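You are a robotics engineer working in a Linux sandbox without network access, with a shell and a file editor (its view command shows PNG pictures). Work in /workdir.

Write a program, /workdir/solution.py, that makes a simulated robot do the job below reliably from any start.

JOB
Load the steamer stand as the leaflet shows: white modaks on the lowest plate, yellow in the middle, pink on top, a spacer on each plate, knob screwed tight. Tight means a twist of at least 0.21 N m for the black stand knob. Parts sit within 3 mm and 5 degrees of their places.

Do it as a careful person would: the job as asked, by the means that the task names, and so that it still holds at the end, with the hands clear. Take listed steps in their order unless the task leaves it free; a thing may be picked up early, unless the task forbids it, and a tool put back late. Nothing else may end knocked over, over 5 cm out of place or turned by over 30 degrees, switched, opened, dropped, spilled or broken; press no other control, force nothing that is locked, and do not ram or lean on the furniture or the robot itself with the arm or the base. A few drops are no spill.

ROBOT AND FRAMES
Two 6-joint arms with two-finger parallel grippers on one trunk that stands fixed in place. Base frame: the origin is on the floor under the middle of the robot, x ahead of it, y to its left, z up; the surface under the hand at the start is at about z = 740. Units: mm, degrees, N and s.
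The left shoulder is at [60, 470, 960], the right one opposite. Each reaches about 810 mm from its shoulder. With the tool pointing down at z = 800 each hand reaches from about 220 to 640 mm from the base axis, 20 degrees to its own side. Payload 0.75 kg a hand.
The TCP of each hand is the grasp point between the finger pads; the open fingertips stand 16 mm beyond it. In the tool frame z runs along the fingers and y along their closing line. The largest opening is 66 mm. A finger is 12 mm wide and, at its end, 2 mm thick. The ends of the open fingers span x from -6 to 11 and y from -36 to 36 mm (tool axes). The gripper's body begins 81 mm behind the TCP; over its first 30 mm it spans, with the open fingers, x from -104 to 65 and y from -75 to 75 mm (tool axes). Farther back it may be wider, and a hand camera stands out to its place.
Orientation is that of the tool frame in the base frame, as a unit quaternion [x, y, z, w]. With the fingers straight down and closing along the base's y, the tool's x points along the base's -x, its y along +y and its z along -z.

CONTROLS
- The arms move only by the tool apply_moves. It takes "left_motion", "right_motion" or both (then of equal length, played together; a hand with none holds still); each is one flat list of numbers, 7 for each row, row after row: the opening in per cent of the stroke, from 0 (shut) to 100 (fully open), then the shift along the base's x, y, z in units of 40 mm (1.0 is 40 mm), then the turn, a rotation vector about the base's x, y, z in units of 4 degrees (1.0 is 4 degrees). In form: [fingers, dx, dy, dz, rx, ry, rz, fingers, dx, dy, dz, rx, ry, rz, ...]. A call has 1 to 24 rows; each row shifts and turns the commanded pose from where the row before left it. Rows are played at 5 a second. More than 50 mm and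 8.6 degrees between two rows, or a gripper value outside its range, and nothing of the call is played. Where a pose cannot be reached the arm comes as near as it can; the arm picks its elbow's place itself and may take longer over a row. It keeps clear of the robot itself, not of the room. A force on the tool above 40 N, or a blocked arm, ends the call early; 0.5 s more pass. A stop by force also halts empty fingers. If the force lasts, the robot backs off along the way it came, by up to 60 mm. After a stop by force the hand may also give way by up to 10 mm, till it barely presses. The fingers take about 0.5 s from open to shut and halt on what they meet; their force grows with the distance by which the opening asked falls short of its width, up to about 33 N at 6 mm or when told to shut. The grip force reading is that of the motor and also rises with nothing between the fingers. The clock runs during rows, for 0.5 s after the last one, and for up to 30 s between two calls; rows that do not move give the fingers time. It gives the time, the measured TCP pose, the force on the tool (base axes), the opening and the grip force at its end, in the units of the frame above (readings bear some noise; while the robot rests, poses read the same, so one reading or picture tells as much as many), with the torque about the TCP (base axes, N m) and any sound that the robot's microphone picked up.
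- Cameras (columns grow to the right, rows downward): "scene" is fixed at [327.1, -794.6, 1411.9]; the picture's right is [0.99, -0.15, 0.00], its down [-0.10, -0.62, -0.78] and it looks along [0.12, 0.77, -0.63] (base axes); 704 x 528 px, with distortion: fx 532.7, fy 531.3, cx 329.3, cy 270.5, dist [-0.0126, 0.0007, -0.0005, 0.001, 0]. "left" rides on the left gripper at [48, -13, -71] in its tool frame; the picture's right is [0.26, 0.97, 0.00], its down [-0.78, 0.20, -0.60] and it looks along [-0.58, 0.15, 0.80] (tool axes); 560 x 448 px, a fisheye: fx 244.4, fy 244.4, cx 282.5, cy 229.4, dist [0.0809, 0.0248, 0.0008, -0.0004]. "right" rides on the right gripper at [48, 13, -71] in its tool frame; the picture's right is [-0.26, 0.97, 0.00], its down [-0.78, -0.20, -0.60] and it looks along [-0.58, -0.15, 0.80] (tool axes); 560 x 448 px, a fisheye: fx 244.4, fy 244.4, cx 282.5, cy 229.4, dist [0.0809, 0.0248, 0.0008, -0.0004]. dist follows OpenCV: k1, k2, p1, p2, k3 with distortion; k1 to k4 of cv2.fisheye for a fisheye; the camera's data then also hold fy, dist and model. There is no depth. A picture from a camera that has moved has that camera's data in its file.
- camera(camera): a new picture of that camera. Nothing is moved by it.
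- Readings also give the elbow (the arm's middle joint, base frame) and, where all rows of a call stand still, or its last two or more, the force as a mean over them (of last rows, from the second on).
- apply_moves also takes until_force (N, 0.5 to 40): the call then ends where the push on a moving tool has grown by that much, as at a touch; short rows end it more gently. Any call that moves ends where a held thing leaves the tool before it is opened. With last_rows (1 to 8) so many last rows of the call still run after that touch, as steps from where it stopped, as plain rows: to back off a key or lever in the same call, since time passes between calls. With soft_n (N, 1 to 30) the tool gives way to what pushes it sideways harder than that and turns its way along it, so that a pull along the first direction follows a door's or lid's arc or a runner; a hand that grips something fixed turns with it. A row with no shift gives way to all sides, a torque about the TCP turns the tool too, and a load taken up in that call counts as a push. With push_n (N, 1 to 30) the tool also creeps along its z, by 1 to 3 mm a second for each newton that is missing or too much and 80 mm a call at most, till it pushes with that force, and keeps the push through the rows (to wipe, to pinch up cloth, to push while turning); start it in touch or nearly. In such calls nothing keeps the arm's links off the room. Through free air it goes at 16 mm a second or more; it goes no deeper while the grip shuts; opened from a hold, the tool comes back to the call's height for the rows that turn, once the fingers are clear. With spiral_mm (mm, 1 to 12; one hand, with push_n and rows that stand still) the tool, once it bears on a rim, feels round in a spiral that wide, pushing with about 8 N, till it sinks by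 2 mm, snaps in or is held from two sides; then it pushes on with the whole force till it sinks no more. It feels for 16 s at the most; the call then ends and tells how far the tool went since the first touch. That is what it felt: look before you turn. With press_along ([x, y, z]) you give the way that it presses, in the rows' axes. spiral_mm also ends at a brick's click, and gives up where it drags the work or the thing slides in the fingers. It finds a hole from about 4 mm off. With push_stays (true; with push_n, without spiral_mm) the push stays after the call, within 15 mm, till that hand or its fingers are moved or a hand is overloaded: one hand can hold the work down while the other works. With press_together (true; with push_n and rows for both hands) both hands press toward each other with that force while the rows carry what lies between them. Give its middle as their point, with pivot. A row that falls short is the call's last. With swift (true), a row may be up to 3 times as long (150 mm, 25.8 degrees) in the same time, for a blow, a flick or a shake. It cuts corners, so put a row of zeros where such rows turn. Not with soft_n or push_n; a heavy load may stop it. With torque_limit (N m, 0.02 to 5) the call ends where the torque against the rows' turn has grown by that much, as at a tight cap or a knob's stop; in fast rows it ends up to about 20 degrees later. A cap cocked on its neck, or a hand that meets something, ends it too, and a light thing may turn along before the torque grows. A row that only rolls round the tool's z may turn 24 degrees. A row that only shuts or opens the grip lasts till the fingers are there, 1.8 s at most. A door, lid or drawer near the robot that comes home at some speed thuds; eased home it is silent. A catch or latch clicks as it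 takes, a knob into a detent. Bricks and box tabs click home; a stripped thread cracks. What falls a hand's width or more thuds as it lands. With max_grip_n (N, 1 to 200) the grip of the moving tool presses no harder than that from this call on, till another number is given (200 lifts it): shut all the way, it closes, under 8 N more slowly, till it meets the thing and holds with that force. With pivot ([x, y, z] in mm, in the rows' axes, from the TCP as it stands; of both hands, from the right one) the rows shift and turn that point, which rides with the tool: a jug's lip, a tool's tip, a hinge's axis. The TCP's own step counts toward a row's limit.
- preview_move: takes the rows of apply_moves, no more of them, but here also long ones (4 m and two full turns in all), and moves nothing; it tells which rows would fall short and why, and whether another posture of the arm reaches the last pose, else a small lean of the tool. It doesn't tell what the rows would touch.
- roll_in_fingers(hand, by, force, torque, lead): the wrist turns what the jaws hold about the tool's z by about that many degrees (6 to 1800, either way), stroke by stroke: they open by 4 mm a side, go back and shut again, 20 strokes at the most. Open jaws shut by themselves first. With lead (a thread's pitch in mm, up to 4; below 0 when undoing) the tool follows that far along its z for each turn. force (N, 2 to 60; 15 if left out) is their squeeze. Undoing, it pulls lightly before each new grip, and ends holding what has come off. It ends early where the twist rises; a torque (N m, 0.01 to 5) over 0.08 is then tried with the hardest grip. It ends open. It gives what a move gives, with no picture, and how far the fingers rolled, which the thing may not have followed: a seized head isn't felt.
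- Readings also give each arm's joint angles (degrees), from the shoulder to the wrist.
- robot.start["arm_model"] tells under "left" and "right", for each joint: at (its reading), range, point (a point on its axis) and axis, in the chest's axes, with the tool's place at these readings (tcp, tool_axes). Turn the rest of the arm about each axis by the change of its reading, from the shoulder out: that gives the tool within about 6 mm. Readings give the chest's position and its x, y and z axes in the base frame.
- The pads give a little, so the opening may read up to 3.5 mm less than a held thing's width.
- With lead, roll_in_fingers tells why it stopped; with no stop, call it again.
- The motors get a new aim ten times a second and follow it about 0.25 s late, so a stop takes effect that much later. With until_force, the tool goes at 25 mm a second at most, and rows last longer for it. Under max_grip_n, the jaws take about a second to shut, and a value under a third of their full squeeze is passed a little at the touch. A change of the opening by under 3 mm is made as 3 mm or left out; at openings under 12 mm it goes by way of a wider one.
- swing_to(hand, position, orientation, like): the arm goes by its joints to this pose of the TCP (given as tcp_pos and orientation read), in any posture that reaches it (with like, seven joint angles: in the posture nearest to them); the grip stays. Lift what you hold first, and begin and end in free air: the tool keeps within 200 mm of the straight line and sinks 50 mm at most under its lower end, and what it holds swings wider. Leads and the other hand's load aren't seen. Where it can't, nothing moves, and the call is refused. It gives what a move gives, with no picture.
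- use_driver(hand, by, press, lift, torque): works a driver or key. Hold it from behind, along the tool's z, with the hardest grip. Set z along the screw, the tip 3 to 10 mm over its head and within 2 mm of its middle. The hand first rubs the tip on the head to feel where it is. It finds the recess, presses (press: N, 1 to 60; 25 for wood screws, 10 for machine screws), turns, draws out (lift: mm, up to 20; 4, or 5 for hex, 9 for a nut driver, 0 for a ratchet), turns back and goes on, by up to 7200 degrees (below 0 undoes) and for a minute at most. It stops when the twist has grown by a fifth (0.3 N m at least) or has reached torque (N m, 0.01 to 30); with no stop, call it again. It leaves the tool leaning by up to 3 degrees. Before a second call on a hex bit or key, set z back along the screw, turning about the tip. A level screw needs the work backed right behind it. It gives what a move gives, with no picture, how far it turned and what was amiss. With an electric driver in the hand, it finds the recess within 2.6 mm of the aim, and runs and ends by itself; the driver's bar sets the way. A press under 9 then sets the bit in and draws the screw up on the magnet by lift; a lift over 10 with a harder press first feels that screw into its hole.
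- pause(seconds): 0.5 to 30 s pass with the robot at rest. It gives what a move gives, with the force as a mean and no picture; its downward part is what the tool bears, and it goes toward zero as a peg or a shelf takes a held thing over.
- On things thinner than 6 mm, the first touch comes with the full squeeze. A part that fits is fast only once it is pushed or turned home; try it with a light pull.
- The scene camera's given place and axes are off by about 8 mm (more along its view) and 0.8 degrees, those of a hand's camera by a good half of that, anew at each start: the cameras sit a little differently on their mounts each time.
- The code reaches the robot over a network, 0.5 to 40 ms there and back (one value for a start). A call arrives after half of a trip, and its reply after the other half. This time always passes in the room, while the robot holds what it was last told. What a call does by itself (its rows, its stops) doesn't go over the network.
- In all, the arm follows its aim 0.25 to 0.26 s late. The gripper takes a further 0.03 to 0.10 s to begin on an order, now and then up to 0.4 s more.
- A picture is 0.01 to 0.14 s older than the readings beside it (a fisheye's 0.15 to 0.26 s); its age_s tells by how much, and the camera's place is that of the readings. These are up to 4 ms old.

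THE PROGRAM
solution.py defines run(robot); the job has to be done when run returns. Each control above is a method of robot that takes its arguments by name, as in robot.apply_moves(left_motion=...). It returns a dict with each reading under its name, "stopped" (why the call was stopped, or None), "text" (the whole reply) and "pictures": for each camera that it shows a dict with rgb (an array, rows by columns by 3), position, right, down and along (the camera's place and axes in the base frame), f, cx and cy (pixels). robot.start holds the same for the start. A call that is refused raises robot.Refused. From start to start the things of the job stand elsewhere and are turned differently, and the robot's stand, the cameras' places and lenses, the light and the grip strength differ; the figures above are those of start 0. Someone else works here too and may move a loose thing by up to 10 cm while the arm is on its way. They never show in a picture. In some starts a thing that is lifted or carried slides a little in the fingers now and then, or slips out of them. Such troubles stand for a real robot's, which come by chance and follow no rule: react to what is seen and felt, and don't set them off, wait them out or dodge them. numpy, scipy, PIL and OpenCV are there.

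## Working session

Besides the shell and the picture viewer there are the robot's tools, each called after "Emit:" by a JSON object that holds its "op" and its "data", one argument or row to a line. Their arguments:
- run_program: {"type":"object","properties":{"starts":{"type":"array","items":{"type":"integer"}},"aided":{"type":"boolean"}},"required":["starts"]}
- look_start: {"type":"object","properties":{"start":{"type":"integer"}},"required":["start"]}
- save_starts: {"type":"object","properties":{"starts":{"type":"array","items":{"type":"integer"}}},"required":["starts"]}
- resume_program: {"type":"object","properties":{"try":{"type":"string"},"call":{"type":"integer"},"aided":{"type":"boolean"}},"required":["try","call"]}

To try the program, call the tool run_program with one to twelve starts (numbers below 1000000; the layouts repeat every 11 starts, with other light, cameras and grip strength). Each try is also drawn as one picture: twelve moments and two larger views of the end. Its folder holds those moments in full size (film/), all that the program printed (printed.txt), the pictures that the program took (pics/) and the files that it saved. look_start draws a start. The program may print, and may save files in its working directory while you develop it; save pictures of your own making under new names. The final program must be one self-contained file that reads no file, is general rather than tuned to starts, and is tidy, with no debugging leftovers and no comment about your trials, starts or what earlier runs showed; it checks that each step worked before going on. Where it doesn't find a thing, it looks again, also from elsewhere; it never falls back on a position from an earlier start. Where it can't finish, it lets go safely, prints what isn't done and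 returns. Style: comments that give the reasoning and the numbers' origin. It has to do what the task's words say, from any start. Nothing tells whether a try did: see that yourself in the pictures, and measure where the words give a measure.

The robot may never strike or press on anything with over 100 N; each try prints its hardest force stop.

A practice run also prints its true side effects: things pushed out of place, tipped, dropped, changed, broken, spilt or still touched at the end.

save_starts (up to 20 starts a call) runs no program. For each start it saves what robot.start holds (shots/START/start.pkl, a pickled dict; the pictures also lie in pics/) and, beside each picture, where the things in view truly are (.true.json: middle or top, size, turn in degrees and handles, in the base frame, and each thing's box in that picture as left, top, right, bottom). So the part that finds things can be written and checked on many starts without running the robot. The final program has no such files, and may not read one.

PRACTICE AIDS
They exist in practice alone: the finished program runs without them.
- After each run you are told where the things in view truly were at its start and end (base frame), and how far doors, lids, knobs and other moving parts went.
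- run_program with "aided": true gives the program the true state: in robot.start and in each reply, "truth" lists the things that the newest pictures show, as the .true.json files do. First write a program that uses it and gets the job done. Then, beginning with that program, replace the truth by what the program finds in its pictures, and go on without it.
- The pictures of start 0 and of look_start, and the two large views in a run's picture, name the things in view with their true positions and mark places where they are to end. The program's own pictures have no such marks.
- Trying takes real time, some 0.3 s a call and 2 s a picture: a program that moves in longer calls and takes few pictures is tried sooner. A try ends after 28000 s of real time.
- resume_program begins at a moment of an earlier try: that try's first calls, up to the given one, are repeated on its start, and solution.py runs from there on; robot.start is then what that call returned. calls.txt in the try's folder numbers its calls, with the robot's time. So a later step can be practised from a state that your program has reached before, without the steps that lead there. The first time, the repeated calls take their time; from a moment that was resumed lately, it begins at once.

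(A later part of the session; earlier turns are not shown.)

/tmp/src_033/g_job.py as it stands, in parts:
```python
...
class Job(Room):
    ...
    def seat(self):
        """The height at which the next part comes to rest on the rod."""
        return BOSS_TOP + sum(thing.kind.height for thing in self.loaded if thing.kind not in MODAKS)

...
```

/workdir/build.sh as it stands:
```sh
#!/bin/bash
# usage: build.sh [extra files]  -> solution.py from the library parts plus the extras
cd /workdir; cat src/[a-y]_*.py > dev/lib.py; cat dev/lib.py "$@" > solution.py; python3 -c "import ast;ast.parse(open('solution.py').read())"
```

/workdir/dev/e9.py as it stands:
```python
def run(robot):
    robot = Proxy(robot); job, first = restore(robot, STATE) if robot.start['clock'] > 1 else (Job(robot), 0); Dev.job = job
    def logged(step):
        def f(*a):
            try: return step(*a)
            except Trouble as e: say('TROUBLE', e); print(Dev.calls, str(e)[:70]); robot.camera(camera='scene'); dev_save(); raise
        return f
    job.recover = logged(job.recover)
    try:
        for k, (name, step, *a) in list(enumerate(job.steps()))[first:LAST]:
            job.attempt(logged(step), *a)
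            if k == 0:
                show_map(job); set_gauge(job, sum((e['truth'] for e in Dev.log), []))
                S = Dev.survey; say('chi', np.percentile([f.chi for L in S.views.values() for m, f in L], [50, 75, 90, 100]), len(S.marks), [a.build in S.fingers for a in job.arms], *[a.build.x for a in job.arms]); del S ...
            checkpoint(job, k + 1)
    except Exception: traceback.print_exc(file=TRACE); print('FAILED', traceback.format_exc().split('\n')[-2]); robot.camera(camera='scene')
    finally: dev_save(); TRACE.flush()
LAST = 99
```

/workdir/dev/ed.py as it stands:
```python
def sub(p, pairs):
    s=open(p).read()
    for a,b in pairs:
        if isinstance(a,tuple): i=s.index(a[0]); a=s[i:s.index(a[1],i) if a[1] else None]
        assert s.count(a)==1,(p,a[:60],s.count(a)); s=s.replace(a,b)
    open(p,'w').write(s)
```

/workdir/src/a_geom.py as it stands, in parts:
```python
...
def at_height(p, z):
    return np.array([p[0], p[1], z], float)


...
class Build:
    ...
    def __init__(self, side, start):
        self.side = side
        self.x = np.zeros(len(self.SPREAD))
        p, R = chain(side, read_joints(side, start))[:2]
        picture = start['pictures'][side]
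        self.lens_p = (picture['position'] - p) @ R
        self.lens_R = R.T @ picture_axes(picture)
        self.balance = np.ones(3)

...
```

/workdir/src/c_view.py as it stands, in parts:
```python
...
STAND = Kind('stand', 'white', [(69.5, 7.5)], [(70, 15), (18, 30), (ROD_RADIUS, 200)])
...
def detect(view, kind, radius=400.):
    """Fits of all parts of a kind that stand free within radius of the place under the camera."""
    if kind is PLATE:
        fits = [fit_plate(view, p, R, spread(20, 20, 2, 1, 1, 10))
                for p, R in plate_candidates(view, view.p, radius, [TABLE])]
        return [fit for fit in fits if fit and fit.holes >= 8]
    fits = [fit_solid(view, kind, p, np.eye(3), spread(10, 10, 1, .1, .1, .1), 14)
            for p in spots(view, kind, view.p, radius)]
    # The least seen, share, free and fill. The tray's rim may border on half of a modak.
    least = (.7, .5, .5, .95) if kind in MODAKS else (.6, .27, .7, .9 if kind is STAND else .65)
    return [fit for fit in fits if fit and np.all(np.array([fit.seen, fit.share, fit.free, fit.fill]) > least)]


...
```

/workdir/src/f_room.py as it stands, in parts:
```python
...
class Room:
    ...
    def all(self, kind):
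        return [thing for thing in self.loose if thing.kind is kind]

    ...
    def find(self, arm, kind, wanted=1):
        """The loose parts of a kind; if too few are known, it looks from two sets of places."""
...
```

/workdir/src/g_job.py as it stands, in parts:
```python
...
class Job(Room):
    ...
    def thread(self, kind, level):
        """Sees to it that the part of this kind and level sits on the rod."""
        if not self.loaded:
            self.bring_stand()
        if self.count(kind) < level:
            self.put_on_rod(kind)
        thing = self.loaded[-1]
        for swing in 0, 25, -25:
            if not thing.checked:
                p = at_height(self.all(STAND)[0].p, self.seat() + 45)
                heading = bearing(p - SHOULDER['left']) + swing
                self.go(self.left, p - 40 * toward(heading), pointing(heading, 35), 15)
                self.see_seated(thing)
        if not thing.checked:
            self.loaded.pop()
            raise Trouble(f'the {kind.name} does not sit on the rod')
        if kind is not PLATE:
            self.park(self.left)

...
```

```bash
cd /workdir && sed -i 's/least = (.7, .5, .5, .95) if kind in MODAKS/least = (.7, .5, .55, .75) if kind in MODAKS/' src/c_view.py && ./build.sh dev/z_dev.py dev/e9.py && python3 dev/show.py 040_start120 89 040_start129 281 040_start115 213 220 | cut -c1-120; sed -n 21,32p runs/040_start120/trace.txt | cut -c1-170; sed -n 130,141p runs/040_start129/trace.txt | cut -c1-170
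```

```text
040_start120 89 check_hold<take plate [0. 0. 0.] None balance [1.31 1.24 1.19]
040_start129 281 check_hold<enter plate [0. 0. 0.] None balance [0.57 0.58 0.6 ]
040_start115 213 check_hold<carry_modak white modak [-0.11 -0.03  0.11] [0.86 0.61 0.88] balance [0.91 0.94 0.96]
040_start115 220 see_modak<carry_modak white modak [ 2.15 -0.78 -0.19] [1.   0.67 1.  ] balance [0.91 0.94 0.96]
[85 209s]    settle True 1 [ 0.7  0.6 -0.8  0.1  0.4  0.9]
[86 209s]    sight<take plate [455.8 201.  739.8] lean 0.0 d [-0.1 -0.2 -0.   0.1  0.1 -0.1] holes 10 
[87 211s]    shut 21.3 33.2 q [ -52.   40.  113.   99.   41. -145.]
[89 214s]    check_hold<take plate NO FIT [456.  200.2 787.3] 
[89 214s] TROUBLE the plate is not in the fingers as it should be
[90 214s] recover
[91 216s]    shut 21.2 33.3 q [ -52.   32.  115.   92.   41. -135.]
[95 225s]    sink 6.3 [-0.1  0.8 -1.9] F [-1.4, 0.7, 1.7]
[98 229s]    sight<set_down plate [455.6 202.8 739.6] lean 0.1 d [-0.2  0.2 -0.3 -0.2  0.1  4.7] holes 18 
[100 236s] search left
[110 256s] thread plate 
[110 256s] bring_stand
[267 591s]    rod 0.75 at -24
[269 594s]    rod 1.01 at -4
[269 594s]  -> locate_rod [307.5 -17.2 740. ]
[269 594s] take left plate [315.8 320.5 739.6] h-121 t44
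[272 600s]    sight<take plate [316.  320.5 739.7] lean 0.1 d [ 0.2 -0.   0.1  0.  -0.1  0.1] holes 15 
[274 605s]    settle True 1 [-0.1 -0.1  0.7  0.  -0.5  0.1]
[275 605s]    sight<take plate [315.8 320.7 739.3] lean 0.1 d [-0.2  0.2 -0.4  0.1 -0.   0. ] holes 14 
[276 608s]    shut 20.5 33.1 q [ -5.  32. 124. -46.  57. 152.]
[278 610s]    check_hold<take plate [316.1 320.5 786.9] lean 0.2 d [ 0.3  0.2  0.  -0.1  0.  -0.1] holes 16 hold [15.1  0.2 17. ] 
[280 617s] enter left  h-120 t44
[281 617s]    check_hold<enter plate NO FIT [310.4 -17.  961.8] 
[281 617s] TROUBLE the plate is not in the fingers as it should be
```

View /workdir/v/m.png

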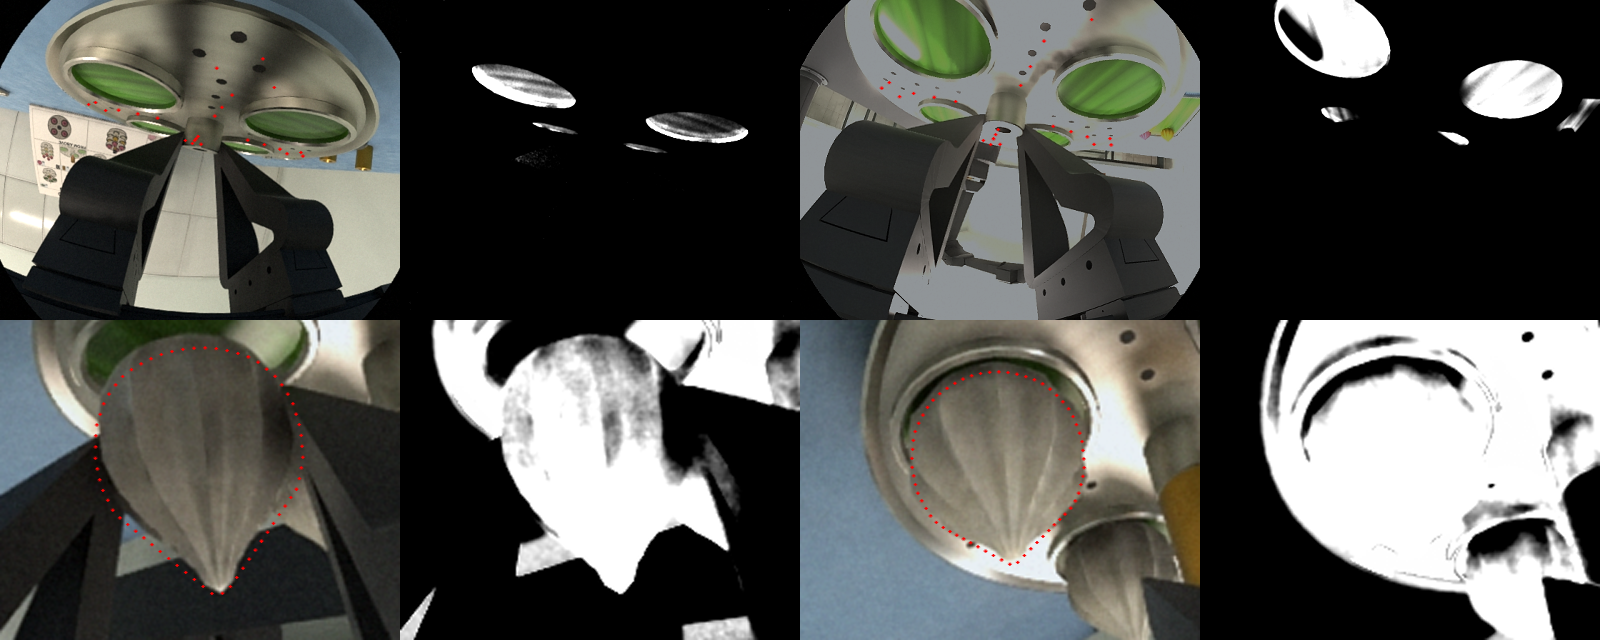

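Emit:
{"op": "run_program", "data": {
  "starts": [156,166,184,165,197,144]
}}

```text
start 156: the program ran to its end; ended at 1589 s after 804 calls; force stops 0; side effects: none; picture: runs/041_start156/film.png
truly, at the start (base frame, mm): steamer stand foot middle [448.0, -66.0, 840.0], turned 160.0 degrees; steamer plate middle [458.0, 172.0, 750.0], turned -87.0 degrees; brass spacer middle [407.0, 404.0, 756.0], turned 109.0 degrees; white modak middle [450.0, -427.0, 764.0], turned -18.0 degrees; white modak middle [455.0, -283.0, 764.0], turned -92.0 degrees; white modak middle [671.0, -290.0, 764.0], turned -119.0 degrees; white modak middle [668.0, -362.0, 764.0], turned -82.0 degrees; steamer plate middle [689.0, 114.0, 750.0], turned -75.0 degrees; brass spacer middle [520.0, 390.0, 756.0], turned -3.0 degrees; yellow modak middle [666.0, -434.0, 764.0], turned -45.0 degrees; yellow modak middle [596.0, -359.0, 764.0], turned 167.0 degrees; yellow modak middle [522.0, -429.0, 764.0], turned 93.0 degrees; yellow modak middle [599.0, -287.0, 764.0], turned 130.0 degrees; steamer plate middle [758.0, 330.0, 750.0], turned -79.0 degrees; brass spacer middle [462.0, 327.0, 756.0], turned -130.0 degrees; pink modak middle [527.0, -285.0, 764.0], turned 19.0 degrees
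truly, at the end (base frame, mm): steamer stand foot middle [307.0, -22.0, 840.0], turned 152.0 degrees; steamer plate middle [307.0, -22.0, 780.0], turned 150.0 degrees; white modak middle [258.0, -35.0, 794.0], turned 161.0 degrees; white modak middle [321.0, -69.0, 794.0], turned -8.0 degrees; steamer plate middle [308.0, -22.0, 884.0], turned -124.0 degrees; brass spacer middle [307.0, -22.0, 910.0], turned 10.0 degrees; yellow modak middle [261.0, -43.0, 846.0], turned -157.0 degrees; yellow modak middle [328.0, -68.0, 846.0], turned -171.0 degrees; steamer plate middle [307.0, -22.0, 832.0], turned 159.0 degrees; pink modak middle [299.0, 28.0, 897.0], turned -84.0 degrees; pink modak middle [357.0, -12.0, 897.0], turned -124.0 degrees; pink modak middle [257.0, -31.0, 897.0], turned -79.0 degrees; pink modak middle [317.0, -71.0, 897.0], turned 22.0 degrees; black stand knob middle [307.0, -22.0, 939.0], turned -116.0 degrees; steel tray with a banana leaf middle [561.0, -358.0, 744.0], turned -92.0 degrees
399 the yellow modak is not where it was

start 166: the program ran to its end; ended at 1573 s after 796 calls; force stops 0; side effects: none; picture: runs/041_start166/film.png
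truly, at the start (base frame, mm): steamer stand foot middle [581.0, -140.0, 840.0], turned -92.0 degrees; steamer plate middle [461.0, 67.0, 750.0], turned -101.0 degrees; brass spacer middle [468.0, 220.0, 756.0], turned 160.0 degrees; white modak middle [446.0, -463.0, 764.0], turned -15.0 degrees; white modak middle [443.0, -319.0, 764.0], turned -89.0 degrees; white modak middle [659.0, -315.0, 764.0], turned -116.0 degrees; white modak middle [660.0, -387.0, 764.0], turned -79.0 degrees; steamer plate middle [671.0, 102.0, 750.0], turned -78.0 degrees; brass spacer middle [377.0, 275.0, 756.0], turned -149.0 degrees; yellow modak middle [662.0, -459.0, 764.0], turned -42.0 degrees; yellow modak middle [588.0, -389.0, 764.0], turned 170.0 degrees; yellow modak middle [518.0, -462.0, 764.0], turned 96.0 degrees; yellow modak middle [587.0, -317.0, 764.0], turned 133.0 degrees; steamer plate middle [666.0, 368.0, 750.0], turned 107.0 degrees; brass spacer middle [519.0, 235.0, 756.0], turned 156.0 degrees; pink modak middle [515.0, -318.0, 764.0], turned 22.0 degrees
truly, at the end (base frame, mm): steamer stand foot middle [310.0, -16.0, 840.0], turned -61.0 degrees; steamer plate middle [310.0, -17.0, 780.0], turned -124.0 degrees; white modak middle [260.0, -26.0, 794.0], turned 43.0 degrees; white modak middle [319.0, -66.0, 794.0], turned 101.0 degrees; steamer plate middle [311.0, -16.0, 884.0], turned -122.0 degrees; yellow modak middle [318.0, -66.0, 846.0], turned -165.0 degrees; yellow modak middle [261.0, -25.0, 846.0], turned -67.0 degrees; steamer plate middle [310.0, -16.0, 832.0], turned 56.0 degrees; brass spacer middle [310.0, -16.0, 910.0], turned 123.0 degrees; pink modak middle [298.0, 33.0, 897.0], turned -86.0 degrees; pink modak middle [263.0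, -27.0, 897.0], turned 70.0 degrees; pink modak middle [321.0, -65.0, 897.0], turned -100.0 degrees; pink modak middle [360.0, -5.0, 897.0], turned 133.0 degrees; black stand knob middle [310.0, -16.0, 939.0], turned -139.0 degrees; steel tray with a banana leaf middle [552.0, -389.0, 744.0], turned -89.0 degrees

start 184: the program ran to its end; ended at 1574 s after 786 calls; force stops 0; side effects: none; picture: runs/041_start184/film.png
truly, at the start (base frame, mm): steamer stand foot middle [621.0, -119.0, 840.0], turned 1.0 degrees; steamer plate middle [392.0, -23.0, 750.0], turned -89.0 degrees; brass spacer middle [447.0, 168.0, 756.0], turned 138.0 degrees; white modak middle [457.0, -507.0, 764.0], turned -4.0 degrees; white modak middle [426.0, -366.0, 764.0], turned -78.0 degrees; white modak middle [637.0, -320.0, 764.0], turned -105.0 degrees; white modak middle [652.0, -390.0, 764.0], turned -68.0 degrees; steamer plate middle [647.0, 86.0, 750.0], turned -58.0 degrees; brass spacer middle [519.0, 255.0, 756.0], turned 109.0 degrees; yellow modak middle [668.0, -461.0, 764.0], turned -31.0 degrees; yellow modak middle [582.0, -406.0, 764.0], turned -179.0 degrees; yellow modak middle [527.0, -492.0, 764.0], turned 107.0 degrees; yellow modak middle [566.0, -335.0, 764.0], turned 144.0 degrees; steamer plate middle [653.0, 331.0, 750.0], turned -93.0 degrees; brass spacer middle [370.0, 227.0, 756.0], turned -160.0 degrees; pink modak middle [496.0, -351.0, 764.0], turned 33.0 degrees
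truly, at the end (base frame, mm): steamer stand foot middle [319.0, -17.0, 840.0], turned 23.0 degrees; steamer plate middle [320.0, -17.0, 832.0], turned -120.0 degrees; white modak middle [272.0, -31.0, 794.0], turned 46.0 degrees; white modak middle [334.0, -64.0, 794.0], turned -64.0 degrees; steamer plate middle [320.0, -17.0, 884.0], turned -124.0 degrees; brass spacer middle [319.0, -17.0, 910.0], turned 74.0 degrees; yellow modak middle [332.0, -65.0, 846.0], turned -90.0 degrees; yellow modak middle [270.0, -31.0, 846.0], turned -65.0 degrees; steamer plate middle [319.0, -17.0, 780.0], turned 152.0 degrees; pink modak middle [271.0, -27.0, 897.0], turned 33.0 degrees; pink modak middle [311.0, 33.0, 897.0], turned -20.0 degrees; pink modak middle [369.0, -8.0, 897.0], turned -4.0 degrees; pink modak middle [328.0, -67.0, 897.0], turned 55.0 degrees; black stand knob middle [319.0, -17.0, 939.0], turned -154.0 degrees; steel tray with a banana leaf middle [547.0, -413.0, 744.0], turned -78.0 degrees

start 165: the program ran to its end; ended at 1540 s after 766 calls; force stops 0; side effects: none; picture: runs/041_start165/film.png
truly, at the start (base frame, mm): steamer stand foot middle [551.0, -63.0, 840.0], turned -96.0 degrees; steamer plate middle [435.0, 147.0, 750.0], turned -78.0 degrees; brass spacer middle [369.0, 281.0, 756.0], turned -13.0 degrees; white modak middle [387.0, -437.0, 764.0], turned 1.0 degrees; white modak middle [345.0, -299.0, 764.0], turned -73.0 degrees; white modak middle [551.0, -236.0, 764.0], turned -100.0 degrees; white modak middle [573.0, -305.0, 764.0], turned -63.0 degrees; steamer plate middle [692.0, 129.0, 750.0], turned -85.0 degrees; brass spacer middle [506.0, 394.0, 756.0], turned 106.0 degrees; yellow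 modak middle [594.0, -374.0, 764.0], turned -26.0 degrees; yellow modak middle [504.0, -326.0, 764.0], turned -174.0 degrees; yellow modak middle [456.0, -416.0, 764.0], turned 112.0 degrees; yellow modak middle [483.0, -257.0, 764.0], turned 149.0 degrees; steamer plate middle [681.0, 376.0, 750.0], turned 145.0 degrees; brass spacer middle [302.0, 220.0, 756.0], turned 136.0 degrees; pink modak middle [414.0, -278.0, 764.0], turned 38.0 degrees
truly, at the end (base frame, mm): steamer stand foot middle [315.0, -21.0, 840.0], turned -78.0 degrees; steamer plate middle [316.0, -21.0, 780.0], turned 147.0 degrees; white modak middle [267.0, -29.0, 794.0], turned 38.0 degrees; white modak middle [326.0, -70.0, 794.0], turned 13.0 degrees; white modak middle [306.0, 29.0, 794.0], turned 32.0 degrees; steamer plate middle [315.0, -20.0, 884.0], turned -35.0 degrees; brass spacer middle [316.0, -21.0, 910.0], turned 83.0 degrees; yellow modak middle [364.0, -10.0, 845.0], turned 69.0 degrees; yellow modak middle [326.0, -70.0, 846.0], turned -120.0 degrees; yellow modak middle [303.0, 27.0, 846.0], turned 45.0 degrees; yellow modak middle [267.0, -33.0, 846.0], turned -68.0 degrees; steamer plate middle [316.0, -21.0, 832.0], turned 58.0 degrees; pink modak middle [364.0, -11.0, 897.0], turned -154.0 degrees; pink modak middle [306.0, 29.0, 897.0], turned -27.0 degrees; pink modak middle [324.0, -68.0, 897.0], turned -43.0 degrees; pink modak middle [266.0, -29.0, 897.0], turned -31.0 degrees

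start 197: the program ran to its end; ended at 1487 s after 761 calls; force stops 0; side effects: none; picture: runs/041_start197/film.png
truly, at the start (base frame, mm): steamer stand foot middle [391.0, -32.0, 840.0], turned 78.0 degrees; steamer plate middle [457.0, 196.0, 750.0], turned -83.0 degrees; brass spacer middle [506.0, 377.0, 756.0], turned -31.0 degrees; white modak middle [465.0, -369.0, 764.0], turned -14.0 degrees; white modak middle [462.0, -225.0, 764.0], turned -88.0 degrees; white modak middle [677.0, -220.0, 764.0], turned -115.0 degrees; white modak middle [679.0, -292.0, 764.0], turned -78.0 degrees; steamer plate middle [687.0, 168.0, 750.0], turned -81.0 degrees; brass spacer middle [481.0, 427.0, 756.0], turned -110.0 degrees; yellow modak middle [681.0, -363.0, 764.0], turned -41.0 degrees; yellow modak middle [607.0, -293.0, 764.0], turned 171.0 degrees; yellow modak middle [537.0, -367.0, 764.0], turned 97.0 degrees; yellow modak middle [605.0, -221.0, 764.0], turned 134.0 degrees; steamer plate middle [682.0, 405.0, 750.0], turned -36.0 degrees; brass spacer middle [310.0, 202.0, 756.0], turned -57.0 degrees; pink modak middle [533.0, -223.0, 764.0], turned 23.0 degrees
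truly, at the end (base frame, mm): steamer stand foot middle [306.0, -29.0, 840.0], turned 65.0 degrees; steamer plate middle [306.0, -28.0, 780.0], turned 139.0 degrees; brass spacer middle [306.0, -29.0, 910.0], turned -57.0 degrees; white modak middle [256.0, -31.0, 794.0], turned 128.0 degrees; white modak middle [309.0, -77.0, 794.0], turned -15.0 degrees; steamer plate middle [306.0, -28.0, 832.0], turned -125.0 degrees; yellow modak middle [354.0, -21.0, 846.0], turned 98.0 degrees; yellow modak middle [256.0, -37.0, 846.0], turned 136.0 degrees; yellow modak middle [315.0, -77.0, 846.0], turned 169.0 degrees; steamer plate middle [306.0, -28.0, 884.0], turned -32.0 degrees; pink modak middle [317.0, -77.0, 897.0], turned 16.0 degrees; pink modak middle [354.0, -17.0, 897.0], turned -157.0 degrees; pink modak middle [295.0, 21.0, 897.0], turned -82.0 degrees; pink modak middle [257.0, -39.0, 897.0], turned -52.0 degrees; black stand knob middle [306.0, -29.0, 939.0], turned -7.0 degrees; steel tray with a banana leaf middle [571.0, -294.0, 744.0], turned -88.0 degrees

start 144: the program ran to its end; ended at 1605 s after 808 calls; force stops 0; side effects: none; picture: runs/041_start144/film.png
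truly, at the start (base frame, mm): steamer stand foot middle [581.0, -140.0, 840.0], turned -92.0 degrees; steamer plate middle [461.0, 67.0, 750.0], turned -101.0 degrees; brass spacer middle [468.0, 220.0, 756.0], turned 160.0 degrees; white modak middle [446.0, -463.0, 764.0], turned -15.0 degrees; white modak middle [443.0, -319.0, 764.0], turned -89.0 degrees; white modak middle [659.0, -315.0, 764.0], turned -116.0 degrees; white modak middle [660.0, -387.0, 764.0], turned -79.0 degrees; steamer plate middle [671.0, 102.0, 750.0], turned -78.0 degrees; brass spacer middle [377.0, 275.0, 756.0], turned -149.0 degrees; yellow modak middle [662.0, -459.0, 764.0], turned -42.0 degrees; yellow modak middle [588.0, -389.0, 764.0], turned 170.0 degrees; yellow modak middle [518.0, -462.0, 764.0], turned 96.0 degrees; yellow modak middle [587.0, -317.0, 764.0], turned 133.0 degrees; steamer plate middle [666.0, 368.0, 750.0], turned 107.0 degrees; brass spacer middle [519.0, 235.0, 756.0], turned 156.0 degrees; pink modak middle [515.0, -318.0, 764.0], turned 22.0 degrees
truly, at the end (base frame, mm): steamer stand foot middle [310.0, -15.0, 840.0], turned -63.0 degrees; steamer plate middle [310.0, -15.0, 780.0], turned -124.0 degrees; white modak middle [261.0, -26.0, 794.0], turned -170.0 degrees; white modak middle [299.0, 33.0, 794.0], turned -56.0 degrees; white modak middle [320.0, -65.0, 794.0], turned 11.0 degrees; steamer plate middle [311.0, -15.0, 884.0], turned -124.0 degrees; yellow modak middle [299.0, 35.0, 846.0], turned -85.0 degrees; yellow modak middle [320.0, -66.0, 846.0], turned -166.0 degrees; yellow modak middle [262.0, -25.0, 845.0], turned 77.0 degrees; yellow modak middle [360.0, -7.0, 846.0], turned -68.0 degrees; steamer plate middle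 [310.0, -15.0, 832.0], turned 56.0 degrees; brass spacer middle [310.0, -15.0, 910.0], turned 123.0 degrees; pink modak middle [360.0, -6.0, 897.0], turned -165.0 degrees; pink modak middle [320.0, -63.0, 897.0], turned 147.0 degrees; pink modak middle [301.0, 33.0, 897.0], turned 74.0 degrees; pink modak middle [261.0, -25.0, 897.0], turned -41.0 degrees
```

```bash
cd /workdir; dev/summ.sh 041; grep -h -A9 "TROUBLE" runs/041_start156/trace.txt | cut -c1-130 | head -12; cat dev/summ.sh
```

```text
041_start144 carries 42 sinks 7 twist 0.43 0.43 0.53 0.61  grip 32.1 knob 7.0 -0.7  worst 2.7 nofit 1 !! 0
041_start156 carries 37 sinks 7 twist 0.39 0.42 0.43 0.51  grip 21.5 knob 6.8 -1.0  worst 1.5 nofit 1 !! 0
041_start165 carries 39 sinks 7 twist 0.45 0.38 0.57 0.60  grip 33.0 knob 6.5 -0.8  worst 2.3 nofit 1 !! 0
041_start166 carries 39 sinks 7 twist 0.32 0.42 0.44 0.45  grip 32.7 knob 6.3 -0.9  worst 2.4 nofit 1 !! 0
041_start184 carries 36 sinks 7 twist 0.41 0.41 0.49 0.54  grip 33.1 knob 6.9 -0.3  worst 1.6 nofit 1 !! 0
041_start197 carries 42 sinks 7 twist 0.39 0.42 0.48 0.52  grip 31.4 knob 7.9 0.5  worst 4.9 nofit 1 !! 0
[399 835s] TROUBLE the yellow modak is not where it was
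[400 835s] recover
[404 844s] search right
[414 864s] fill yellow modak
[414 864s] carry_modak yellow modak [ 439.7 -410.3  745. ] h60 t10 h168 t10 
[414 864s] take right yellow modak [ 439.7 -410.3  745. ] h60 t10
[417 869s]    sight<take yellow modak [ 441.4 -409.9  745.7] lean 0.3 d [ 1.8  0.5  0.7 -0.2 -0.2  4.8] seen 1.00 share 0.80 fill 
[422 878s]    settle True 4 [-0.6 -0.4 -0.2 -0.1 -0.1  0.3]
[423 878s]    sight<take yellow modak [ 441.6 -409.9  745.2] lean 0.3 d [ 0.2  0.  -0.6 -0.  -0.  -0. ] seen 1.00 share 0.79 fill 
[424 881s]    shut 35.7 2.3 q [ 14.  32. 105. -10.  50. -41.]
#!/bin/bash
# short health report of dev runs
for d in /workdir/runs/$1*; do
  echo "$(basename $d) carries $(grep -c 'carry_modak .* modak \[.* h' $d/trace.txt) sinks $(grep -c 'sink 9.0 \[' $d/trace.txt) twist $(grep 'roll ' $d/trace.txt | tail -5 | head -4 | awk '{printf "%s ", $(NF-1)}') grip $(grep shut $d/trace.txt | tail -1 | awk '{print $5}') knob $(grep '> knob_height' $d/trace.txt | awk '{printf "%.1f ", $NF}') worst $(grep placed $d/trace.txt | sed 's/.*\[\(.*\)\].*/\1/' | awk '{r=sqrt($1*$1+$2*$2); if(r>m)m=r} END {printf "%.1f", m}') nofit $(grep -c 'NO FIT' $d/trace.txt) !! $(grep -c '!!' $d/trace.txt)"
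done
```

```bash
cd /workdir && python3 - <<'E'
import sys; sys.path.insert(0,'dev')
from ed import sub
sub('src/a_geom.py',[("self.balance = np.ones(3)","self.balance = np.ones(3)   # the camera's colour gains, set from its first view of the table")])
sub('src/g_job.py',[("p = at_height(self.all(STAND)[0].p, self.seat() + 45)","p = at_height(self.find(self.left, STAND)[0].p, self.seat() + 45)")])
E
diff -r /tmp/src_033 src; cat src/d_survey.py src/e_plan.py; sed -n 1,13p src/f_room.py
```

```text
diff -r /tmp/src_033/a_geom.py src/a_geom.py
177c177
<         self.balance = white_balance(picture['rgb'])
---
>         self.balance = np.ones(3)   # the camera's colour gains, set from its first view of the table
diff -r /tmp/src_033/c_view.py src/c_view.py
18,26d17
< def white_balance(rgb):
<     """The gains that rid a camera of its colour cast, from a picture of the blue table."""
<     red, blue = tints(blur(rgb.astype(np.float32), 1.5))
<     table = (blue - red > .1) & (rgb[..., 2] > 60)
<     if table.mean() < .02:
<         return np.ones(3)
<     return np.exp([-.17 - np.median(red[table]), 0, .11 - np.median(blue[table])])
< 
< 
35a27,35
> def white_balance(view):
>     """The gains that rid a camera of its colour cast and of being dim or bright. The bluest part of
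>     the table ahead of it is bare, and is given the colour that it has for an average camera."""
>     places = np.array([[x, view.p[1] + y, TABLE] for x in range(280, 680, 8) for y in range(-240, 240, 8)])
>     rgb = pixels(blur(view.rgb, 1.5), view.project(places[view.shows(places)])[None])[0]
>     red, blue = tints(rgb)
>     return np.array([111., 134., 151.]) / np.median(rgb[blue - red > np.percentile(blue - red, 80) - .08], 0)
> 
> 
60c60
<         .15 and -.8."""
---
>         .15 and -.8. Where the red is burnt out, there is more of it than the picture shows."""
62a63
>         red += ramp(rgb[..., 0] / self.build.balance[0], 235, 250) * np.maximum(.2 - red, 0)
70,71c71,72
<                 'yellow': ramp(red, -.25, .15) * ramp(blue, -.4, -1),
<                 'pink': ramp(red, .1, .5) * ramp(blue, -.7, -.3),
---
>                 'yellow': ramp(red, -.2, .05) * ramp(blue, -.4, -1),
>                 'pink': ramp(red, .15, .38) * ramp(blue, -.7, -.3),
441c442
<                 and around.min() > min(.6 * around.max(), 1.25 * shade[j, i]) > 20):
---
>                 and around.min() > max(min(.6 * around.max(), 1.25 * shade[j, i]), 20)):
498c499
<     least = (.7, .5, .5, .95) if kind in MODAKS else (.6, .27, .7, .9 if kind is STAND else .65)
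---
>     least = (.7, .5, .55, .75) if kind in MODAKS else (.6, .27, .7, .9 if kind is STAND else .65)
diff -r /tmp/src_033/f_room.py src/f_room.py
142a143
>             arm.build.balance = arm.build.balance * white_balance(arm.look())
diff -r /tmp/src_033/g_job.py src/g_job.py
425c425
<                 p = at_height(self.all(STAND)[0].p, self.seat() + 45)
---
>                 p = at_height(self.find(self.left, STAND)[0].p, self.seat() + 45)


# --------------------------------------------------------------- calibration

class Mark:
    """A plate at rest on the table: x, y, z and its turn about the vertical."""

    def __init__(self, fit):
        p, R = fit.pose()
        self.x = np.array([p[0], p[1], TABLE, bearing(R[:, 0])])
        self.guess = self.x.copy()


class Survey:
    """Finds both arms' errors and the places of the plates together, by least squares over all
    sightings so far: a plate at rest has to come out at one place from every view."""

    VIEW_SCATTER = np.diag([.3, .3, .3, .08, .08, .08]) ** 2   # play that no reading shows

    def __init__(self, builds):
        self.builds, self.views, self.marks = builds, {}, []
        self.fingers = {}

    def add(self, fit, within=80.):
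        p = fit.pose()[0]
        mark = min(self.marks, key=lambda mark: norm(mark.x[:2] - p[:2]), default=None)
        if mark is None or norm(mark.x[:2] - p[:2]) >= within:
            mark = Mark(fit)
            self.marks.append(mark)
        self.views.setdefault(fit.view, []).append((mark, fit))

    def split_moved(self, view):
        """A plate that does not fit its mark at all has been moved, and gets a new one."""
        for mark, fit in [sighting for sighting in self.views[view] if sighting[1].chi > 40]:
            self.views[view].remove((mark, fit))
            fit.doubt = 1.
            self.add(fit, 0)
            self.solve(3)

    def equations(self, view, sightings, slot, size):
        """The gaps between sightings and marks, their slopes and covariance, for one view."""
        eye, axes, slope = view.build.camera(view.q)
        both, gaps, J, G, blocks = np.kron(np.eye(2), axes), [], [], [], []
        for mark, fit in sightings:
            arm, seen_R = axes @ fit.local_p, axes @ fit.local_R
            yaw = mark.x[3] + 90 * np.round((bearing(seen_R[:, 0]) - mark.x[3]) / 90)
            carry = np.block([[np.eye(3), -skew(arm) * DEG], [np.zeros((3, 3)), np.eye(3)]])
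            row = np.zeros((6, size))
            row[:, slot[view.build]] = carry @ slope
            row[:, slot[mark]] = -np.eye(6)[:, [0, 1, 2, 5]]
            gaps.append(np.r_[eye + arm - mark.x[:3], rotvec(seen_R @ rz(-yaw))])
            blocks.append(both @ fit.covariance @ both.T)
            J.append(row)
            G.append(carry)
        return gaps, J, G, blocks

    def solve(self, rounds=2):
        owners, slot, size = self.builds + self.marks, {}, 0
        for owner in owners:
            slot[owner] = slice(size, size + len(owner.x))
            size += len(owner.x)
        mean, weight = np.zeros(size), np.zeros(size)
        for build in self.builds:
            weight[slot[build]] = build.SPREAD ** -2.
        for mark in self.marks:
            mean[slot[mark]], weight[slot[mark]] = mark.guess, np.array([1e3, 1e3, .3, 1e3]) ** -2
        for _ in range(rounds):
            x = np.concatenate([owner.x for owner in owners])
            H, g = np.diag(weight), weight * (mean - x)
            for build, fit in self.fingers.items():
                p, R = fit.in_tool()
                J = np.zeros((6, size))
                J[:, slot[build]][:, 11:17] = np.block([[np.eye(3), -skew(p - build.lens()[0]) * DEG],
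                                                        [np.zeros((3, 3)), np.eye(3)]])
                WJ = J / np.array([[.3], [.3], [.4], [.5], [.5], [.25]]) ** 2
                H += J.T @ WJ
                g -= WJ.T @ np.r_[p, rotvec(R)]
            for view, sightings in self.views.items():
                gaps, J, G, blocks = self.equations(view, sightings, slot, size)
                C = block_diag(*[block * fit.doubt for block, (_, fit) in zip(blocks, sightings)])
                C += np.vstack(G) @ self.VIEW_SCATTER @ np.vstack(G).T
                WJ = np.linalg.solve(C, np.vstack(J))
                H += np.vstack(J).T @ WJ
                g -= WJ.T @ np.concatenate(gaps)
                view.equations = gaps, J, G, blocks
            step = np.linalg.solve(H, g)
            for owner in owners:
                owner.x += step[slot[owner]]
            # A sighting that stays far off its mark counts for less in the next round.
            for view, sightings in self.views.items():
                for (_, fit), gap, row, carry, block in zip(sightings, *view.equations):
                    left = gap + row @ step
                    fit.chi = left @ np.linalg.solve(block + carry @ self.VIEW_SCATTER @ carry.T, left) / len(left)
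                    fit.doubt = max(1., fit.chi / 3) ** 2


# ------------------------------------------------------------------ planning
# Obstacles are upright columns (x, y, radius, top); the hand is a cloud of points.

def box_points(x, y, z, pitch=12.):
    """Points on the faces of a box, given by its three spans."""
    axes = [np.linspace(low, high, int(np.ceil((high - low) / pitch)) + 1) for low, high in (x, y, z)]
    grid = np.stack(np.meshgrid(*axes), -1).reshape(-1, 3)
    return grid[np.any((grid == grid.min(0)) | (grid == grid.max(0)), 1)]


def finger_points():
    """The finger on the +y side with the jaws shut: a wedge that widens and thickens from its tip."""
    points = []
    for back in (0, 5, 10, 16, 23, 31, 40, 50, 60, 70, 82, 94):
        across = np.linspace(max(-2.5 - .35 * back, -30), 9 + .22 * back, 2 + back // 14)
        points += [(x, y, 16 - back) for x in across
                   for y in np.linspace(.1 * back, min(2.5 + .42 * back, 27), 2 + back // 40)]
    return np.array(points)


def hand_points(side):
    """Rail, motor, wrist, the housing on the -x side and the fisheye on its stalk (tool frame)."""
    right = np.vstack([box_points((-21, 21), (-76, 76), (-105, -80)),
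                       *(ring(31, z, 16) for z in range(-93, -147, -13)),
                       box_points((-33, 33), (-33, 33), (-230, -146), 22),
                       box_points((-106, -32), (-22, 22), (-146, -101), 15),
                       box_points((43, 66), (0, 26), (-100, -77)),
                       box_points((20, 40), (7, 19), (-106, -88)),
                       box_points((20, 34), (-12, 7), (-106, -93))])
    return right if side == 'right' else right * [1, -1, 1]


FINGER, HANDS = finger_points(), {side: hand_points(side) for side in SHOULDER}


def hand_shape(side, opening, carried=()):
    finger = FINGER + [0, opening / 2, 0]
    return np.vstack([HANDS[side], finger, finger * [1, -1, 1], np.reshape(carried, (-1, 3))])


def gap(points, columns):
    """The least distance from the points to the columns and the robot's base, up to 40 mm."""
    least = np.maximum(points[:, 0] - TRUNK_FRONT, points[:, 2] - TRUNK_TOP).min()
    columns = np.reshape(columns, (-1, 4))
    low, high, reach = points.min(0), points.max(0), columns[:, 2:3] + 40
    near = columns[np.all((columns[:, :2] + reach > low[:2]) & (columns[:, :2] - reach < high[:2]), 1)
                   & (columns[:, 3] + 40 > low[2])]
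    if len(near):
        x, y, z = points[points[:, 2] < near[:, 3].max() + 40].T[:, :, None]
        out, over = np.hypot(x - near[:, 0], y - near[:, 1]) - near[:, 2], z - near[:, 3]
        least = np.where((out > 0) & (over > 0), np.hypot(out, over), np.maximum(out, over)).min(initial=least)
    return min(least, 40.)


def strain(q):
    """How bad a posture is: nought for an easy one, one at the edge of what works. Near full
    stretch friction reads as a large force, a straight wrist cannot be steered, and folded up
    the arm meets its own base."""
    if q is None:
        return np.inf
    excess = [(60 - q[2]) / 24, (q[2] - 130) / 18, (q[1] - 60) / 9.5, (28 - q[4]) / 22, (q[4] - 108) / 14,
              (abs(q[3]) - 145) / 23, (abs(q[5]) - 145) / 23]
    return max(0, *excess) ** 2


def hardship(arm, p, R, rise, shape, columns):
    """How bad it is to come straight down by rise to a pose: one is the edge of what works, be
    it by strain or by coming within 4 mm of something."""
    cost = max(strain(arm.build.joints(p + z * UP, R)) for z in np.linspace(0, rise, 2 + int(rise / 70)))
    return cost if cost > 1 else cost + (max(0, 16 - gap(shape @ R.T + p, columns)) / 12) ** 2


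def route(arm, goal, columns, shape, margin=22.):
    """Joint waypoints to the goal that keep hand and forearm clear: the shortest way through
    places above the start and the goal and through postures with the arm drawn in."""
    def room(q):
        p, R, points, axes = arm.build.chain(q)
        forearm = np.linspace(points[2], points[3], 12)[:, None] + np.outer([-30, 0, 30], axes[1]) - 40 * UP
        cloud = np.vstack([shape @ R.T + p, *forearm])
        return min(gap(cloud, columns), cloud[:, 2].min() - TABLE)

    def lifted(q):
        """Postures above q and to its sides, drawn in toward the shoulder where the arm is too short."""
        p, R = arm.build.tool(q)
        inward = unit(at_height(SHOULDER[arm.side] - p, 0))
        for z, aside in itertools.product((830, 900, 985, 1030), (0, -45, 45)):
            for back in (0, 25, 50, 90) if z > p[2] + 20 else ():
                above = arm.build.joints(at_height(p, z) + back * inward + aside * np.cross(UP, inward), R)
                if strain(above) < 1.5 and np.abs(above - q).max() < 150:
                    yield above
                    break

    def clear(a, b):
        # Close to its ends the way may be as tight as they are.
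        for q in np.linspace(a, b, int(np.abs((b - a) / [1, 1, 1.5, 4, 3, 5]).max()) + 2)[1:]:
            p = arm.build.tool(q)[0]
            if room(q) < min(margin, *(least - 2 + norm(p - end) / 6 for end, least in ends)):
                return False
        return True

    ends = [(arm.build.tool(q)[0], room(q)) for q in (arm.q, goal)]
    drawn_in = [np.r_[swing, bend, q[3:]] for q in (arm.q, goal) for bend in ((0, 90), (-25, 105))
                for swing in (arm.q[0], goal[0], 0)]
    nodes = [goal, arm.q, *lifted(arm.q), *lifted(goal), *drawn_in]
    length = norm((np.array(nodes)[:, None] - nodes) * [8, 8, 6, 2, 3, 1]) + 10
    queue, reached = [(0., 0., [1, 1])], set()
    while queue:
        _, so_far, way = heapq.heappop(queue)
        if way[-1] in reached or not clear(nodes[way[-2]], nodes[way[-1]]):
            continue
        if way[-1] == 0:
            return [nodes[k] for k in way[1:]]
        reached.add(way[-1])
        for k, more in enumerate(length[way[-1]]):
            heapq.heappush(queue, (so_far + more + length[k, 0], so_far + more, way + [k]))
    if margin > 12:
        return route(arm, goal, columns, shape, margin - 7)
    raise Trouble(f'the {arm.side} arm finds no free way')


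# ------------------------------------------------------- what stands where

class Thing:
    def __init__(self, kind, p, R=np.eye(3)):
        self.kind, self.p, self.R = kind, p, R
        self.checked = True   # seen since it was last let go

    def columns(self):
        return [[*self.p[:2], radius, self.p[2] + top] for radius, top in self.kind.steps]
```

```bash
cd /workdir && ./build.sh && cp solution.py dev/final_a.py && md5sum solution.py && wc -l solution.py && awk 'length>120' solution.py | wc -l && (python3 -m pyflakes solution.py 2>&1 | head -5); grep -n -i "start [0-9]\|trial \|debug\|TODO\|run [0-9]" solution.py; tail -16 solution.py | head -3
```

```text
698278e0767ff1b831aaaee2e99d9bbd  solution.py
1956 solution.py
0
python3.13: No module named pyflakes
            yield f'the {kind.name}s', self.fill, kind
        yield 'the knob', self.screw_knob
```

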